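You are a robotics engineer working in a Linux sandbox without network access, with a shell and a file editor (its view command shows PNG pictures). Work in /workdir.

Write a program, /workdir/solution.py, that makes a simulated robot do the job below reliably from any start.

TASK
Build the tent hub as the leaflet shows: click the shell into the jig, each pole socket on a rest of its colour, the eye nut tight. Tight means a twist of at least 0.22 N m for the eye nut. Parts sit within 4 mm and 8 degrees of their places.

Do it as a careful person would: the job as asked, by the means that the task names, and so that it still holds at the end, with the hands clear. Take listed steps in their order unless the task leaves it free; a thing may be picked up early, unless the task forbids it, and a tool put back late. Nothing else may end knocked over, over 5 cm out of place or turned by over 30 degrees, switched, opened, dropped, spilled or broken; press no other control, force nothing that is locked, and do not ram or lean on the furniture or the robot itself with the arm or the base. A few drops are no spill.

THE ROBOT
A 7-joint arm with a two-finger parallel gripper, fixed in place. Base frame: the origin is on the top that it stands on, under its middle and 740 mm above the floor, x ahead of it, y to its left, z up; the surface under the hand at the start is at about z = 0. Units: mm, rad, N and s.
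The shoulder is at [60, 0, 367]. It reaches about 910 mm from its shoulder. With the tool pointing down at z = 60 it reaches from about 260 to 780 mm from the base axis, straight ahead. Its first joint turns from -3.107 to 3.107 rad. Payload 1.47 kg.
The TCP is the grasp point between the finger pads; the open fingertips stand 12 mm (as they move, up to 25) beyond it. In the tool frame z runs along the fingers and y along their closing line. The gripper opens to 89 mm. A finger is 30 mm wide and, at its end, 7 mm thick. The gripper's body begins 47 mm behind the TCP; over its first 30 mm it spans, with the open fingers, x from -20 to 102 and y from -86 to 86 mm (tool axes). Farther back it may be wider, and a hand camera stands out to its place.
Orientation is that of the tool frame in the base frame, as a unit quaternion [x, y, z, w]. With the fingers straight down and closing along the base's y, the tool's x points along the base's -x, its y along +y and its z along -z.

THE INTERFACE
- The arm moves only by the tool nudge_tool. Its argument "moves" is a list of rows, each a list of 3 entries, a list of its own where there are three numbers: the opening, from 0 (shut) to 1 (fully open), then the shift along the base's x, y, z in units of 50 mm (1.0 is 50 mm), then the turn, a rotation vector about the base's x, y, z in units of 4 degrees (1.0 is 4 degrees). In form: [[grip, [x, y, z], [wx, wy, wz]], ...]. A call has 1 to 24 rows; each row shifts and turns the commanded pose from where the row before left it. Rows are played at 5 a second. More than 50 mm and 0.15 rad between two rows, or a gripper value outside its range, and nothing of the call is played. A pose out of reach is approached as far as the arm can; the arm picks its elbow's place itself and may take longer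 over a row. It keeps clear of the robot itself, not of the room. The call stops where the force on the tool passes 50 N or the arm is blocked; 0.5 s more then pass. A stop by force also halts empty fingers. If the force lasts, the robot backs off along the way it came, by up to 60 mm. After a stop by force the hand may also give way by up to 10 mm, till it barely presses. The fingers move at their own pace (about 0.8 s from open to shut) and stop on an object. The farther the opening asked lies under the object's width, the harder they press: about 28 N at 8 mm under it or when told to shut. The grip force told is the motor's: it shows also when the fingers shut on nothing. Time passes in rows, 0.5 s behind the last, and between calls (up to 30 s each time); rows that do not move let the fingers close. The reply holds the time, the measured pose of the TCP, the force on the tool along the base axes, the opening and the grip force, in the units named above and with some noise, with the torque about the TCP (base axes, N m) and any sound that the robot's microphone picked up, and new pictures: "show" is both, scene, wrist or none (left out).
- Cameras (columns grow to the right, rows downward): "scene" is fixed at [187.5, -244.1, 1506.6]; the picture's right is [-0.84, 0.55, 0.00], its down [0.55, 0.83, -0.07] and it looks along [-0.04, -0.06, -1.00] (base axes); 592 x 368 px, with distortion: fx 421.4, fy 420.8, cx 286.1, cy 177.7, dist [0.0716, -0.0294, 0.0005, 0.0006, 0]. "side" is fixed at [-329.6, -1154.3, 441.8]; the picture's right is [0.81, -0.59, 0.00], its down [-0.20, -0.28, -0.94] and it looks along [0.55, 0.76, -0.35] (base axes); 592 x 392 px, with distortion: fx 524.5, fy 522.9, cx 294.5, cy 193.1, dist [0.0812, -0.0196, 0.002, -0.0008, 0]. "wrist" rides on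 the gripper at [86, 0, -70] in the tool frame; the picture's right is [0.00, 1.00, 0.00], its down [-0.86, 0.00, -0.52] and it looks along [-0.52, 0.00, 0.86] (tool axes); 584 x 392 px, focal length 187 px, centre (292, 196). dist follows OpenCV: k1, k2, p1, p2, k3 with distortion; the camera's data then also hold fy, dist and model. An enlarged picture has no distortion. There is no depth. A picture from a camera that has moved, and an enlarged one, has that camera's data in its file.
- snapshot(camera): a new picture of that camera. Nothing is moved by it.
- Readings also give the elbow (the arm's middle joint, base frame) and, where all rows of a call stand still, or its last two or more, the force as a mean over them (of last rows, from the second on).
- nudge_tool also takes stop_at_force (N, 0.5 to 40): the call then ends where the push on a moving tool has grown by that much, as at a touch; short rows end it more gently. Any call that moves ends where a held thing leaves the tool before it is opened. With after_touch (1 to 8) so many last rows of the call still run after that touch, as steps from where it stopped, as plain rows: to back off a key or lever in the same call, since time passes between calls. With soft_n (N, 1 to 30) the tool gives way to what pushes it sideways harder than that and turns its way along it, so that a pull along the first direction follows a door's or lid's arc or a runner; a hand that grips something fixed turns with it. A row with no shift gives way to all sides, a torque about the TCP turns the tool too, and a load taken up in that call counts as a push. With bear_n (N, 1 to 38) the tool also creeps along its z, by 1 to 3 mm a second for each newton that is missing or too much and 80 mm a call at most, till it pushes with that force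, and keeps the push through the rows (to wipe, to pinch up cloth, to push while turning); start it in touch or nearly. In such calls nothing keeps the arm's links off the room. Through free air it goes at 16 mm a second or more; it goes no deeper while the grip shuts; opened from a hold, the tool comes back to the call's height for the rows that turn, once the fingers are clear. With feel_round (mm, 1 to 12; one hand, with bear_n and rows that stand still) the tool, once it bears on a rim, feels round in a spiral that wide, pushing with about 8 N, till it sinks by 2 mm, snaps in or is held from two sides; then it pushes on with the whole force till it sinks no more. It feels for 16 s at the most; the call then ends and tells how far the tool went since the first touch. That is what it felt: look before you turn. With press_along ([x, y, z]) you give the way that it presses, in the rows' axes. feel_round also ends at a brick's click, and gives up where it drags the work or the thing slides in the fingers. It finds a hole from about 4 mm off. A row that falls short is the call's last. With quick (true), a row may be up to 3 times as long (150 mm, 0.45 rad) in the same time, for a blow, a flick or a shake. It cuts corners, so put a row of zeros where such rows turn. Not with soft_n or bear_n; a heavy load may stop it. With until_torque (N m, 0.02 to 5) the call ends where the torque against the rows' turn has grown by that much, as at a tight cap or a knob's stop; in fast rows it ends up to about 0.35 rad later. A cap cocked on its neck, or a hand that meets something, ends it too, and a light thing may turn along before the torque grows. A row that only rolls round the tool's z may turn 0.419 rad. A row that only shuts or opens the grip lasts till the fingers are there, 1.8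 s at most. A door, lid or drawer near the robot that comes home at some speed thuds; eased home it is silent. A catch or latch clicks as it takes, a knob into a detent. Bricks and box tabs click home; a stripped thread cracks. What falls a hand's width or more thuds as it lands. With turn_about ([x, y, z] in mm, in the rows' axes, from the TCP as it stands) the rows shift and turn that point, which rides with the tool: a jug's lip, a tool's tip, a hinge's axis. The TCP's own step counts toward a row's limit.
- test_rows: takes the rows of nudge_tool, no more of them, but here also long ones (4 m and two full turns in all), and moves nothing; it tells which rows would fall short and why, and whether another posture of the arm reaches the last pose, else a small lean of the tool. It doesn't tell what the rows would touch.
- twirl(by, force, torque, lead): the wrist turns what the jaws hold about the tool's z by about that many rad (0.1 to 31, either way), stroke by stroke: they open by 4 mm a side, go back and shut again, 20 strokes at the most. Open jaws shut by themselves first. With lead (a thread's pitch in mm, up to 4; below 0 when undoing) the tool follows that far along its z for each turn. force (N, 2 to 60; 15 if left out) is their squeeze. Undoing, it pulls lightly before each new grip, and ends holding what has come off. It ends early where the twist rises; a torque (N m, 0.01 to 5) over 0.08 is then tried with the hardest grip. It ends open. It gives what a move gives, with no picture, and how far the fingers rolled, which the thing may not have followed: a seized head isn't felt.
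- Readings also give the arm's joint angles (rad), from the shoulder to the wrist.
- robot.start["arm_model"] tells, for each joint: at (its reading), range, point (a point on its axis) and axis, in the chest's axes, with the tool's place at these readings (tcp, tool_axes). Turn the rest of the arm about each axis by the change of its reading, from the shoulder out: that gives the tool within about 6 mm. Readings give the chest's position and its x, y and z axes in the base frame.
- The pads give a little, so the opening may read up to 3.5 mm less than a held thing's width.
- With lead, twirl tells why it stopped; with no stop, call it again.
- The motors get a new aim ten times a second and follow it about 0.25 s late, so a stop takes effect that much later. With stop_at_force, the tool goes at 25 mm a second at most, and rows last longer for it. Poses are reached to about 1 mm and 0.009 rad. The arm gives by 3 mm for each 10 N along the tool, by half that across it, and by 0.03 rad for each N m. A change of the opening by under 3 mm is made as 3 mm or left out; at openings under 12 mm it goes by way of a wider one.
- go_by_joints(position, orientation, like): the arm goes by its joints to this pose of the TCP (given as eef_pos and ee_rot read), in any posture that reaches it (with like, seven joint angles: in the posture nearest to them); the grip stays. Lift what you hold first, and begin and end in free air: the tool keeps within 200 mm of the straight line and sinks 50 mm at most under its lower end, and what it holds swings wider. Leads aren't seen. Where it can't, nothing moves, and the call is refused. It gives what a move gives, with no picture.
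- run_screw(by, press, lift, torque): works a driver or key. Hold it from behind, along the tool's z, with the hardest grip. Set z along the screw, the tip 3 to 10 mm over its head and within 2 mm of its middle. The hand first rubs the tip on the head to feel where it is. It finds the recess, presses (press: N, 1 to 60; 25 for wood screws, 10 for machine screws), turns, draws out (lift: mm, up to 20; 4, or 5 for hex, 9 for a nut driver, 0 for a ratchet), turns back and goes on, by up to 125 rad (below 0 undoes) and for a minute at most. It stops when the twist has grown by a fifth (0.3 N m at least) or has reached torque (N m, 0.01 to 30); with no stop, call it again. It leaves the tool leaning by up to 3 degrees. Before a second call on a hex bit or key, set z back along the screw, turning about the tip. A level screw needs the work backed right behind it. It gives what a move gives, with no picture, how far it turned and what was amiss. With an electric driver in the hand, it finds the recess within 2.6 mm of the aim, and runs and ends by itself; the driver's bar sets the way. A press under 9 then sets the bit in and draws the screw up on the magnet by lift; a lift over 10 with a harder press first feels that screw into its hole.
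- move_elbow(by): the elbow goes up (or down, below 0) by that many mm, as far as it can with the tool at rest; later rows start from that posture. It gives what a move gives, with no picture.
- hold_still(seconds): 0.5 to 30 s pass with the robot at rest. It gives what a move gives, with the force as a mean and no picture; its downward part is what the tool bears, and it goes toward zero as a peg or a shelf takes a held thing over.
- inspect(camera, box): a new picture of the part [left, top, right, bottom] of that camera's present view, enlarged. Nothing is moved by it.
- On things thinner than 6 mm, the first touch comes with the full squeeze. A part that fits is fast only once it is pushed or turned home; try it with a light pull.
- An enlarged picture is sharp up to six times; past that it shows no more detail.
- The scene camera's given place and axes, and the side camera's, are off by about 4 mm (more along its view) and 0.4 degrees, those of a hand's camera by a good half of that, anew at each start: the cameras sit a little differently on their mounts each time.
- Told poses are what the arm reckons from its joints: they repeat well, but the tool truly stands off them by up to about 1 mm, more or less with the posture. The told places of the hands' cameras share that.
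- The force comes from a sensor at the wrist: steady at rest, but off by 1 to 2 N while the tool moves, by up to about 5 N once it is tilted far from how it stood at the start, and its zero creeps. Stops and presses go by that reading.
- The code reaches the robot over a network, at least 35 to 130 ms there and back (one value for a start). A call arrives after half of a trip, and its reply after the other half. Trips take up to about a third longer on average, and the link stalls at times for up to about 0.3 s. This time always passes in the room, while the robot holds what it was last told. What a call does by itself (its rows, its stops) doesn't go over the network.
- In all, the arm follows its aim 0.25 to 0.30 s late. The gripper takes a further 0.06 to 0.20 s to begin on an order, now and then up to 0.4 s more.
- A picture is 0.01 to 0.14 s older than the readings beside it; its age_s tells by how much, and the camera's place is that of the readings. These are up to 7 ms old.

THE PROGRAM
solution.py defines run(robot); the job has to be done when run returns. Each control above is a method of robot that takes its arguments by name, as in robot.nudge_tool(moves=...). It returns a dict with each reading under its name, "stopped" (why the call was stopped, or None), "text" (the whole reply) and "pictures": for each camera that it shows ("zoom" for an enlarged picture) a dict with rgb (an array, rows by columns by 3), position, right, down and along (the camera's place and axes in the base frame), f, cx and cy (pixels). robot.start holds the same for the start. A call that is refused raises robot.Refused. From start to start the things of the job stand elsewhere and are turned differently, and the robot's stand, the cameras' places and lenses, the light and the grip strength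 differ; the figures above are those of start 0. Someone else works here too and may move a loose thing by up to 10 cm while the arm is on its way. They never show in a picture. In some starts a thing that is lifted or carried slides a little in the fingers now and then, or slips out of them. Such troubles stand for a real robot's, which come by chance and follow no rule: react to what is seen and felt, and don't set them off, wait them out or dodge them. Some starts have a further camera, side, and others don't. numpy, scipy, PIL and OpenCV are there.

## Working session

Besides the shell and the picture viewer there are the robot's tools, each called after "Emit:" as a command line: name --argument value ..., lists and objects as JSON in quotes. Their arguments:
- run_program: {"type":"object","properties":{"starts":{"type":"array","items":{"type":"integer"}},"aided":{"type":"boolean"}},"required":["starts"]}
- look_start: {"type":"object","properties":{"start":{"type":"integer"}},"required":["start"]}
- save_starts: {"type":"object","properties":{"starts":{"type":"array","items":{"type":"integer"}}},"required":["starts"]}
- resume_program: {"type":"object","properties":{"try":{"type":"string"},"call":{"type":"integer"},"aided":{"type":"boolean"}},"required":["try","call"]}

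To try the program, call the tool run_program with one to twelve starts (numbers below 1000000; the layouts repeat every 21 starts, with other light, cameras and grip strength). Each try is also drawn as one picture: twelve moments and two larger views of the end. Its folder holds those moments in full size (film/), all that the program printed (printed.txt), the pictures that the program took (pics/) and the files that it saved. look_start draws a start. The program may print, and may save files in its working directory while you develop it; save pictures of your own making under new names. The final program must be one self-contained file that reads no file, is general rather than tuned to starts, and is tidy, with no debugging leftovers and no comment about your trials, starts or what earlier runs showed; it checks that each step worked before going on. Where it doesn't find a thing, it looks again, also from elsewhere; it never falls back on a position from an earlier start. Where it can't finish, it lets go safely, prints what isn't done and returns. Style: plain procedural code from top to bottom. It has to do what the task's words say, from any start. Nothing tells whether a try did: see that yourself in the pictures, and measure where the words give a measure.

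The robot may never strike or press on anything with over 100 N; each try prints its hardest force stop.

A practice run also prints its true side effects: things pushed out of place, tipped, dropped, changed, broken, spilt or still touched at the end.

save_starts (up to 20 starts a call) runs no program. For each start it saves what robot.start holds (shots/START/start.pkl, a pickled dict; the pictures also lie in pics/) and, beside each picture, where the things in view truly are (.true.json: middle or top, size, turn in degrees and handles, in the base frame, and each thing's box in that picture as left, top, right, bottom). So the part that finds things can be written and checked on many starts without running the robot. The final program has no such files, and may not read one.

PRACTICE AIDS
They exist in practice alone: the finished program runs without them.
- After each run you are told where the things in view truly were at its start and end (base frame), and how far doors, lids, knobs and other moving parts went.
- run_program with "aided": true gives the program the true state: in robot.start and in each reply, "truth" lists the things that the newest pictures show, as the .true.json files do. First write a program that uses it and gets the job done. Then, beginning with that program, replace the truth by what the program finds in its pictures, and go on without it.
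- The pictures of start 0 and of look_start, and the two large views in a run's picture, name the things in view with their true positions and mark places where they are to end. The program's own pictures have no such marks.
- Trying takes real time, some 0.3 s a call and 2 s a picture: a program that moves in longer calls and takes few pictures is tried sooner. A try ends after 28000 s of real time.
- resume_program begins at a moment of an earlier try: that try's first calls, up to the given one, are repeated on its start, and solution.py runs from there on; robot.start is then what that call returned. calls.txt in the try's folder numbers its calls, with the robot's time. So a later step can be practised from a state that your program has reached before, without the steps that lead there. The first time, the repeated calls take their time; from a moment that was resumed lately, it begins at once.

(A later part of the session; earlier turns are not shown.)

```bash
cd /workdir; for d in runs/061*; do echo $d $(grep -oE "heard: [a-z ,]+" $d/trace.txt | cut -c8- | tr '\n' '|'); done
```

```text
runs/061_start130 snap|
runs/061_start131 snap|
runs/061_start132 snap|
runs/061_start133 snap|
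runs/061_start134 snap|
runs/061_start135 snap|
runs/061_start136 snap|
runs/061_start137 snap|
runs/061_start138 snap|thud|
runs/061_start139 snap|
runs/061_start140 snap|
runs/061_start141 snap|
```

```bash
cd /workdir; cat dev/tr.sh; cat dev/sum.sh; ls runs/061_start138; cat runs/061_start138/printed.txt | tail -30; wc -l dev/*.py
```

```text
#!/bin/bash
# tr.sh RUN [from-pattern] : short trace (no plain moves)
f=$(ls -d /workdir/runs/$1*/trace.txt | head -1)
awk -v p="$2" 'p=="" || $0 ~ p {on=1} on' $f | grep -E '^  >|^CHECK|picture|stopped|heard|REFUSED|left the|^[A-Z]' | sed -E 's/ stopped in row ([0-9]+): the force on the tool changed by as much a/ TOUCH/; s/ \([0-9]\.[0-9]s\)//' | awk '/picture/ {printf "[p%s] ", $3; next} {print}' | cut -c1-${W:-200}
#!/bin/bash
# sum.sh RUNPREFIX : only the unusual lines of each trace
for d in /workdir/runs/$1*; do echo "== $(basename $d) pictures $(grep -c ' picture ' $d/trace.txt)"
grep -E 'missing|locate|pick .* False|route NONE|REFUSED|left the|pop|crack|thud|plan_push|in_place .* False|examine_held .* False|pick .* shift|feel_round|blocked|short' $d/trace.txt | sed -E "s/\{'bear_n.*\)\}/FEEL/; s/the held thing left the tool.*/DROP/; s/ \([0-9]\.[0-9]s\)//" | uniq | cut -c1-${W:-150} | head -${N:-25}; done
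calls.txt
cameras.pkl
cp102.pkl
cp122.pkl
cp146.pkl
cp176.pkl
cp203.pkl
cp250.pkl
cp273.pkl
cp28.pkl
cp319.pkl
cp367.pkl
cp415.pkl
cp460.pkl
cp486.pkl
cp513.pkl
cp522.pkl
cp534.pkl
cp554.pkl
cp573.pkl
cp594.pkl
cp60.pkl
cp84.pkl
film
film.png
log.pkl
pics
printed.txt
solution.py
trace.txt
The tent hub is built and the eye nut is tight.
    39 dev/base0.py
    24 dev/e1.py
    11 dev/e2.py
    40 dev/e3.py
    31 dev/e4.py
   101 dev/hooks.py
    69 dev/meas.py
    19 dev/mont.py
    19 dev/off.py
   167 dev/p1_geom.py
   100 dev/p2_shapes.py
   229 dev/p3_vision.py
   397 dev/p4_plan.py
   104 dev/p5_move.py
   376 dev/p6_find.py
   413 dev/p7_task.py
    23 dev/p8_run.py
     2 dev/sub.py
    17 dev/t_97.py
    10 dev/t_board.py
    14 dev/t_bug.py
    17 dev/t_cp.py
    22 dev/t_drop.py
    46 dev/t_ends.py
    50 dev/t_ends2.py
    49 dev/t_ends3.py
    46 dev/t_ends4.py
    28 dev/t_false.py
    32 dev/t_foot.py
    16 dev/t_foot2.py
    11 dev/t_h3.py
    19 dev/t_held.py
    21 dev/t_held2.py
    28 dev/t_inplace.py
    28 dev/t_inplace2.py
    19 dev/t_leaf.py
    18 dev/t_loc.py
    65 dev/t_mc.py
    20 dev/t_mc2.py
    21 dev/t_nut.py
    46 dev/t_plan.py
    18 dev/t_rad.py
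    26 dev/t_route.py
    13 dev/t_speed.py
    17 dev/t_w68.py
    22 dev/t_wash.py
    14 dev/t_wash2.py
     9 dev/tr.py
     9 dev/truth.py
    45 dev/util.py
    14 dev/views.py
    42 dev/x1.py
     4 dev/x10.py
    15 dev/x11.py
    17 dev/x12.py
    19 dev/x2.py
    25 dev/x20.py
    22 dev/x21.py
    30 dev/x22.py
    43 dev/x23.py
    15 dev/x24.py
    11 dev/x25.py
    11 dev/x26.py
    31 dev/x27.py
     3 dev/x28.py
    26 dev/x29.py
    15 dev/x3.py
    37 dev/x4.py
    14 dev/x5.py
    12 dev/x6.py
    27 dev/x7.py
    21 dev/x8.py
    36 dev/x9.py
  3470 total
```

```bash
cd /workdir; W=170 dev/tr.sh 061_start138 | awk 'NR>0' | grep -n "CHECK" ; W=170 dev/tr.sh 061_start138 | sed -n '/CHECKPOINT 273/,$p' | head -150
```

```text
15:CHECKPOINT handle shell call 28
26:CHECKPOINT handle buffer ring call 60
37:CHECKPOINT handle red socket call 84
47:CHECKPOINT handle red socket call 102
56:CHECKPOINT handle red socket call 122
69:CHECKPOINT handle blue socket call 146
81:CHECKPOINT handle blue socket call 176
92:CHECKPOINT handle blue socket call 203
113:CHECKPOINT handle blue socket call 250
122:CHECKPOINT handle blue socket call 273
141:CHECKPOINT handle blue socket call 319
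160:CHECKPOINT handle blue socket call 367
179:CHECKPOINT handle blue socket call 415
198:CHECKPOINT handle blue socket call 460
208:CHECKPOINT handle blue socket call 486
225:CHECKPOINT handle cover call 513
231:CHECKPOINT handle cover call 522
239:CHECKPOINT handle cover call 534
251:CHECKPOINT handle washer call 554
262:CHECKPOINT handle eye nut call 573
272:CHECKPOINT handle eye nut call 594
```

```bash
cd /workdir; cat dev/p7_task.py dev/p8_run.py
```

```text
# ---------------------------------------------------------------- handling the parts

STEPS = (['shell'], ['buffer ring'], ['red socket', 'blue socket'], ['cover'], ['washer'], ['eye nut'])
FASTENED = ('shell', 'eye nut')
PITCH = 1.25  # of the stud's thread
THREAD = 7.2  # how far a started nut has to run down
TWIST = 0.33  # half as much again as the nut needs
GIVE = 0.2  # how far the hand gives way for each newton
FORK = 13  # the opening at which the fingers turn the nut's eye without gripping it
# How high over its place a part is lined up, just before it can meet anything.
ENTRY = {'shell': 17, 'buffer ring': 51, 'red socket': 24, 'blue socket': 24, 'cover': 42, 'washer': 24, 'eye nut': 18}


def holding():
    """Whether the part that was taken is still between the fingers."""
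    squeezing = state['reply']['grasp_force'] > 3
    return state['held'] is not None and squeezing and abs(state['width'] - state['held_width']) < 2.5


def grasp(robot, thing):
    """Shut the fingers on the part between them: gently on rubber, and on a round socket, which jaws that snap shut
    can shoot out. Tells whether the part is there."""
    width, height, _ = GRIPS[kind_of(thing)]
    soft = thing['name'] == 'buffer ring'
    set_opening(robot, width - 4 if soft or 'socket' in thing['name'] else 0)
    part = inv(state['tool']) @ thing['pose']
    part[1, 3] -= put(part, height * Z)[1]
    state.update(held=thing, held_width=width - 1.5 * soft, grip=inv(part))
    if not holding():
        state['held'] = None
    return holding()


def found_seated(thing):
    """Mark a part that needs no push or twist as seated, if it lies in one of its seats."""
    if thing['name'] not in FASTENED:
        for pose in seats_for(thing['name']):
            if alike(thing['pose'], pose):
                thing.update(pose=pose, seated=True)
    return 'seated' in thing


def pick(robot, thing, errand):
    """Go over a part, look at it closely and take it. Tells whether it is in the hand."""
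    looks = 0
    for _ in range(5):
        _, pose, joints, opening = plan_pick(thing, errand)
        if pose is None:
            return False
        hover = moved(pose, HOVER * Z)
        shift, turn = gap(state['tool'], hover)
        state['opening'] = opening
        if looks and np.linalg.norm(shift) < 45 and np.linalg.norm(turn) < 0.5:
            break
        if travel(robot, hover, joints):
            stay(robot)
            looks, before = looks + 1, thing['pose']
            if not examine(robot, thing) or found_seated(thing):
                return False
            if looks > 2 and alike(thing['pose'], before):
                break
    else:
        return False
    state['tried'].append(pose)
    move(robot, [hover])
    if abs(state['width'] - opening) > 1.5:
        stay(robot)
    above = moved(pose, 20 * Z)
    if move(robot, [above], 10, stop_at_force=6):
        settle(robot, above, above[:3, 3])
        sink = 5.5 * (kind_of(thing) == 'eye nut')  # its flat eye is taken with the fingertips right down on the table
        if not lift(robot, pose[2, 3] - sink - state['tool'][2, 3], step=2.5, stop_at_force=4):
            lift(robot, 1)
    if state['tool'][2, 3] < pose[2, 3] + 4 and grasp(robot, thing):
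        lift(robot, 35, step=10)
        return True
    set_opening(robot, opening)
    lift(robot, HOVER)
    thing['misses'] = thing.get('misses', 0) + 1
    if thing['misses'] == 3:
        forget(thing)
    return False


def let_go(robot):
    """Open the fingers and draw them up, noting where the part was left."""
    state['held']['pose'] = state['tool'] @ inv(state['grip'])
    state['held'] = None
    set_opening(robot, state['width'] + 8)
    lift(robot, HOVER, step=12)


def put_aside(robot):
    """Give up the part that was taken, to look for it anew. If it is still in the fingers, however it sits there,
    it is first lowered over a free spot till it touches."""
    thing, tool = state['held'], state['tool']
    if stay(robot)['grasp_force'] > 3 and state['width'] > 3:
        place = put(tool, fingertip(state['width']) * Z) * [1, 1, 0]
        for spot in free_spots(thing):
            turn = (heading(outward(spot)) - heading(outward(place))) * Z
            if travel(robot, frame(spot + max(100 - tool[2, 3], 0) * Z, turn) @ frame(-place) @ tool):
                break
        lift(robot, -state['tool'][2, 3], step=4, stop_at_force=4)
        let_go(robot)
    else:
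        thing['pose'], state['held'] = tool @ inv(state['grip']), None
    forget(thing)


def hover_for(target):
    """The tool's pose with the held part over its target, but drawn away from the robot's stand where that is near."""
    part = moved(target, HOVER * Z)
    room = depth(MODELS['stand']['shape'], put(part, corners_of(state['held']['name']))).min()
    return moved(part, max(20 - room, 0) * outward(part[:3, 3])) @ state['grip']


def carry(robot, errand):
    """Bring the held part over its target and measure it there. Gives the target, or None."""
    targets, looked = targets_for(state['held'], errand), False
    to_wind = (state['held']['name'], errand) == ('eye nut', 'seat')  # then the wrist needs room to turn
    for _ in range(5):
        wrist, weight = (-2.6, 4) if to_wind else (state['joints'][6], 0.5)
        choices = (set_down_choices(state['held_width'], state['grip'], targets)
                   or set_down_choices(state['held_width'], state['grip'], targets, -1 if errand == 'seat' else -4))
        if not choices or not holding():
            return None
        _, target, joints = min(choices, key=lambda choice: choice[0] + weight * abs(choice[2][6] - wrist))
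        hover = hover_for(target)
        shift, turn = gap(state['tool'], hover)
        if looked and np.linalg.norm(shift) < 25 and np.linalg.norm(turn) < 0.3:
            return target
        looked = travel(robot, hover, joints) and holding()
        if looked:
            examine_held(robot)
    return None


def height_over(target):
    """How high the held part is over its target."""
    return (state['tool'] @ inv(state['grip']) - target)[2, 3]


def set_down(robot, target, entry):
    """Line the held part up at the entry height and lower it till it touches."""
    above = moved(target @ state['grip'], entry * Z)
    move(robot, [hover_for(target)])
    state['tare'] = state['force']
    if move(robot, [above], 10, stop_at_force=8):
        settle(robot, above, target[:3, 3] + entry * Z)
        lift(robot, -entry - 3, step=0.9 if state['held']['name'] == 'eye nut' else 2.2, stop_at_force=4)


def put_on_table(robot, errand):
    """Stand the held part up, or lay it down, on a free spot."""
    for _ in range(3):
        target = carry(robot, errand)
        if target is None:
            return
        set_down(robot, target, 12)
        if holding() and height_over(target) < 5:
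            thing = state['held']
            let_go(robot)
            axis = thing['pose'][:3, 2]
            if errand == 'stand':
                thing['pose'] = moved(thing['pose'], -thing['pose'][2, 3] * Z, np.cross(axis, Z))
            thing['shifted'] = True
            return


def push(robot, thing):
    """Slide a part that can't be gripped into the open with the shut fingers. Tells whether that could be tried."""
    state['opening'] = 89
    if not any(travel(robot, vantage(middle_of(thing['name'], thing['pose']), 150, spin)) for spin in (0, 90, -90)):
        return False
    stay(robot)
    if not examine(robot, thing):
        return False
    if np.isfinite(plan_pick(thing, 'shift')[0]):
        return True
    set_opening(robot, 0)
    plan = plan_push(thing)
    if plan is None or not travel(robot, moved(plan[0], HOVER * Z), plan[1]):
        return False
    first, _, bend, last = plan
    way = (last - bend)[:3, 3]
    state['tried'].append(first)
    if not move(robot, [first], 3, stop_at_force=4):
        lift(robot, -1.3)
    move(robot, [pose + state['aim'] - first for pose in (bend, last)], 4, stop_at_force=8)
    thing['pose'] = moved(thing['pose'], 0.7 * (state['tool'] - bend)[:3, 3] * [1, 1, 0])
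    move(robot, [moved(state['aim'], 3 * (Z - unit(way)))])
    lift(robot, HOVER, step=12)
    return True


def is_fast(robot):
    """Try what the fingers grip with a light pull, less than the hub's weight if the shell is not clicked in."""
    rest, width = state['tool'], state['width']
    move(robot, [rest])
    for _ in range(10):
        if state['force'][2] < state['tare'][2] - (3 if state['clicked'] else 1.6):
            return move(robot, [rest])
        if state['tool'][2, 3] > rest[2, 3] + 1.5 or abs(state['width'] - width) > 2:
            break
        lift(robot, 0.6)
    return False


def click_in(robot):
    """Press the shell home, giving way to the side. Tells whether it was heard to snap in."""
    for _ in range(20):
        move(robot, [moved(state['aim'], GIVE * state['force'] * [1, 1, 0] - 1.5 * Z)])
        if state['clicked'] or state['force'][2] > 36:
            break
    move(robot, [state['tool']])
    return state['clicked']


def ease_in(robot, target):
    """Lower a socket whose neck has met an edge of its slot, giving way to the side. Tells whether it is down."""
    if height_over(target) > 4:
        for _ in range(14):
            force = state['force'] - state['tare']
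            if force[2] > 6 or height_over(target) < 2 or not holding():
                break
            move(robot, [moved(state['aim'], GIVE * force * [1, 1, 0] - 1.3 * Z)])
    return -4 < height_over(target) < 7


def wind(robot, angle, swing, offset=np.zeros(3), **options):
    """Turn the nut down its thread, giving way to what pushes the hand. The offset leads from the nut's axis
    to the tool, in the tool's axes. Tells whether the nut ran freely."""
    count = int(np.ceil(angle / 0.8))
    for _ in range(count):
        turn, arm = -angle / count * Z, state['tool'][:3, :3] @ offset
        yielding = GIVE * np.clip(state['force'] - 1.5 * Z, -4, 4)
        shift = put(frame(turn=turn), arm) - arm + PITCH * turn / 2 / np.pi + yielding
        if not move(robot, [moved(state['aim'], shift, turn)], swing=swing, **options):
            return False
    return True


def start_thread(robot):
    """Turn the nut, lightly pressed on the stud. Tells whether the thread has caught."""
    lift(robot, -1)
    wind(robot, 2.2 - state['joints'][6], 0.14, -inv(state['grip'])[:3, 3], until_torque=0.15)
    return is_fast(robot)


def goes_home(robot, target):
    """Get the held part, which touches near its seat, to stay there. Tells whether that worked."""
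    name = state['held']['name']
    if name == 'eye nut':
        return height_over(target) > 4 and start_thread(robot)
    if 'socket' in name:
        return ease_in(robot, target)
    slack = 6.5 if name == 'shell' else 3
    if height_over(target) > slack:
        stay(robot, 2, bear_n=8, feel_round=3, press_along=[0, 0, -1])
        state['aim'] = moved(state['tool'], -2 * GIVE * state['force'])
        move(robot, [state['tool']])
    return height_over(target) < slack and holding() and (name != 'shell' or click_in(robot) and is_fast(robot))


def straddle(robot, foot):
    """Turn the open hand back by half a turn and set the fingers round the nut's eye, with some play,
    so that they turn it like a fork and can't lever the shell out of the jig."""
    _, height, below = GRIPS['standing nut']
    place = foot + (height - below + fingertip(FORK)) * Z
    pose = frame(place, (heading(state['tool'][:3, 1]) - np.pi / 2) * Z) @ frame(turn=np.pi * Y)
    move(robot, [moved(pose, turn=turn * Z) for turn in np.linspace(0, np.pi * (state['joints'][6] > 0.4), 4)],
         swing=0.14)
    set_opening(robot, FORK)


def tighten(robot, foot):
    """Run the started nut down in half turns, then grip it and twist it tight. A shell that has popped out is pressed
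    home again through the tight nut. The foot is the middle of the nut's lower face; gives that point at the end."""
    set_opening(robot, 52)
    for _ in range(24):
        straddle(robot, foot)
        first, zero = state['joints'][6], state['reply']['torque'][2]
        free = wind(robot, 2 - first, 0.066, until_torque=0.1)
        move(robot, [moved(state['aim'], turn=(FORK - GRIPS['standing nut'][0]) / 30 * Z)])
        if not free:
            set_opening(robot, 0)
            for _ in range(45):
                if state['reply']['torque'][2] - zero < TWIST:
                    wind(robot, 0.02, 0.02)
        tight = not free and state['reply']['torque'][2] - zero >= TWIST
        if tight and not (state['clicked'] or any(click_in(robot) for _ in range(3))):
            raise RuntimeError('the shell has come loose from the jig')
        foot = np.append(state['aim'][:2, 3], foot[2] - PITCH * (state['joints'][6] - first) / 2 / np.pi)
        set_opening(robot, 52)
        if tight and state['clicked']:
            return foot
    raise RuntimeError('the eye nut does not get tight')


def seat(robot):
    """Put the held part in its place on the jig and let go."""
    thing, name = state['held'], state['held']['name']
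    for _ in range(3):
        target = carry(robot, 'seat')
        if target is None:
            return
        set_down(robot, target, ENTRY[name])
        if holding() and goes_home(robot, target):
            break
        move(robot, [moved(state['aim'], max(ENTRY[name] - height_over(target), 0) * Z), hover_for(target)], 10)
    else:
        return
    if name == 'eye nut':
        state['held'] = None
        end = tighten(robot, np.append((state['tool'] @ inv(state['grip']))[:2, 3], target[2, 3] + THREAD))
        lift(robot, HOVER, step=12)
        if abs(end[2] - target[2, 3]) > 3.5:
            raise RuntimeError('the eye nut has jammed before its seat')
    else:
        let_go(robot)
    state['aim'] = state['tool']
    if name == 'shell':
        jig_pose()[:2, 3] = target[:2, 3] = (target[:2, 3] + thing['pose'][:2, 3]) / 2
    if name == 'buffer ring':
        target = seats_for(name)[0]
    if name in FASTENED or in_place(robot, thing, target):
        thing.update(pose=target, seated=True)


def next_errand(loose):
    """The loose part that is easiest to go on with, and what to do with it."""
    plans = []
    for thing in loose:
        errand = 'stand' if kind_of(thing) in ('eye nut', 'edgewise nut') else 'seat'
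        plans.append((plan_pick(thing, errand)[0], thing, errand))
    cost, thing, errand = min(plans, key=lambda plan: plan[0])
    if cost < 14 or np.isfinite(cost) and thing.get('shifted'):
        return thing, errand
    shift, other = min(((plan_pick(t, 'shift')[0], t) for t in loose), key=lambda plan: plan[0])
    if np.isfinite(shift):
        return other, 'shift'
    return thing, errand if np.isfinite(cost) else 'push'


def handle(robot, thing, errand):
    """Do one errand with a part. A part that slips away or can't be got at is forgotten, to be looked for anew."""
    if errand == 'push':
        if not push(robot, thing):
            forget(thing)
    elif pick(robot, thing, errand):
        if errand == 'seat':
            seat(robot)
        if holding():
            put_on_table(robot, 'shift' if errand == 'seat' else errand)
        if state['held']:
            put_aside(robot)


def mount(robot, name):
    """Bring all parts of one kind into their places."""
    fruitless = 0
    for _ in range(20 + 4 * PARTS[name][0]):
        loose = [t for t in things_named(name) if 'seated' not in t]
        if name in missing() and not (fruitless and loose):
            seek(robot, name, fruitless)
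            fruitless = fruitless + 1 if name in missing() else 0
            if fruitless == 3:
                raise RuntimeError(f'the {name} was not found')
        elif loose:
            handle(robot, *next_errand(loose))
        else:
            return
    raise RuntimeError(f'the {name} could not be fitted')


def stay_seated(robot, names):
    """Look at the parts of these kinds once more, from above. One that is not in its seat is forgotten."""
    doubtful = [thing for name in names for thing in things_named(name) if name not in FASTENED]
    state['opening'] = 89
    for spin in (0, 90, -90, 45):
        if doubtful and travel(robot, station(jig_pose()[:3, 3] + 150 * Z, spin, 12)):
            stay(robot)
            doubtful = [thing for thing in doubtful if not in_place(robot, thing, thing['pose'])]
    for thing in doubtful:
        forget(thing)
    return not doubtful


def do_step(robot, names):
    """Do one step of the leaflet, and again if its parts do not stay in their seats."""
    for _ in range(3):
        for name in names:
            mount(robot, name)
        if stay_seated(robot, names):
            return
    raise RuntimeError('a part does not stay in its seat')


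def begin(robot):
    """Set up the state from the first readings."""
    start, wrist = robot.start, robot.start['pictures']['wrist']
    state.clear()
    state.update(bias=np.zeros(3), clicked=False)
    note(start)
    state['bias'] = wrist['position'] - put(state['tool'], WRIST_CAMERA)
    note(start)
    state.update(arm=start['arm_model'], chest=frame(start['chest position']), aim=state['tool'], opening=89.0,
                 held=None, refused=[], tried=[], doubted=[], lost={}, table=[],
                 things=[dict(name='stand', pose=np.eye(4))],
                 cameras=start['pictures'], fix={camera: np.eye(4) for camera in start['pictures']},
                 mount=inv(state['tool']) @ axes_of(wrist), surveyed=False)


def withdraw(robot):
    """Set down what is still held and raise the hand clear of the work."""
    if state['held']:
        put_aside(robot)
    set_opening(robot, max(state['opening'], state['width'] + 8))
    lift(robot, max(220 - state['tool'][2, 3], 0))


def run(robot):
    begin(robot)
    steps = list(STEPS)
    try:
        learn_room(robot)
        survey(robot, PARTS)
        while steps:
            do_step(robot, steps[0])
            steps.pop(0)
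        print('The tent hub is built and the eye nut is tight.')
    except Exception as trouble:
        print(f"Stopped: {trouble}. Not done: {', '.join(sum(steps, []))}.")
    withdraw(robot)
```

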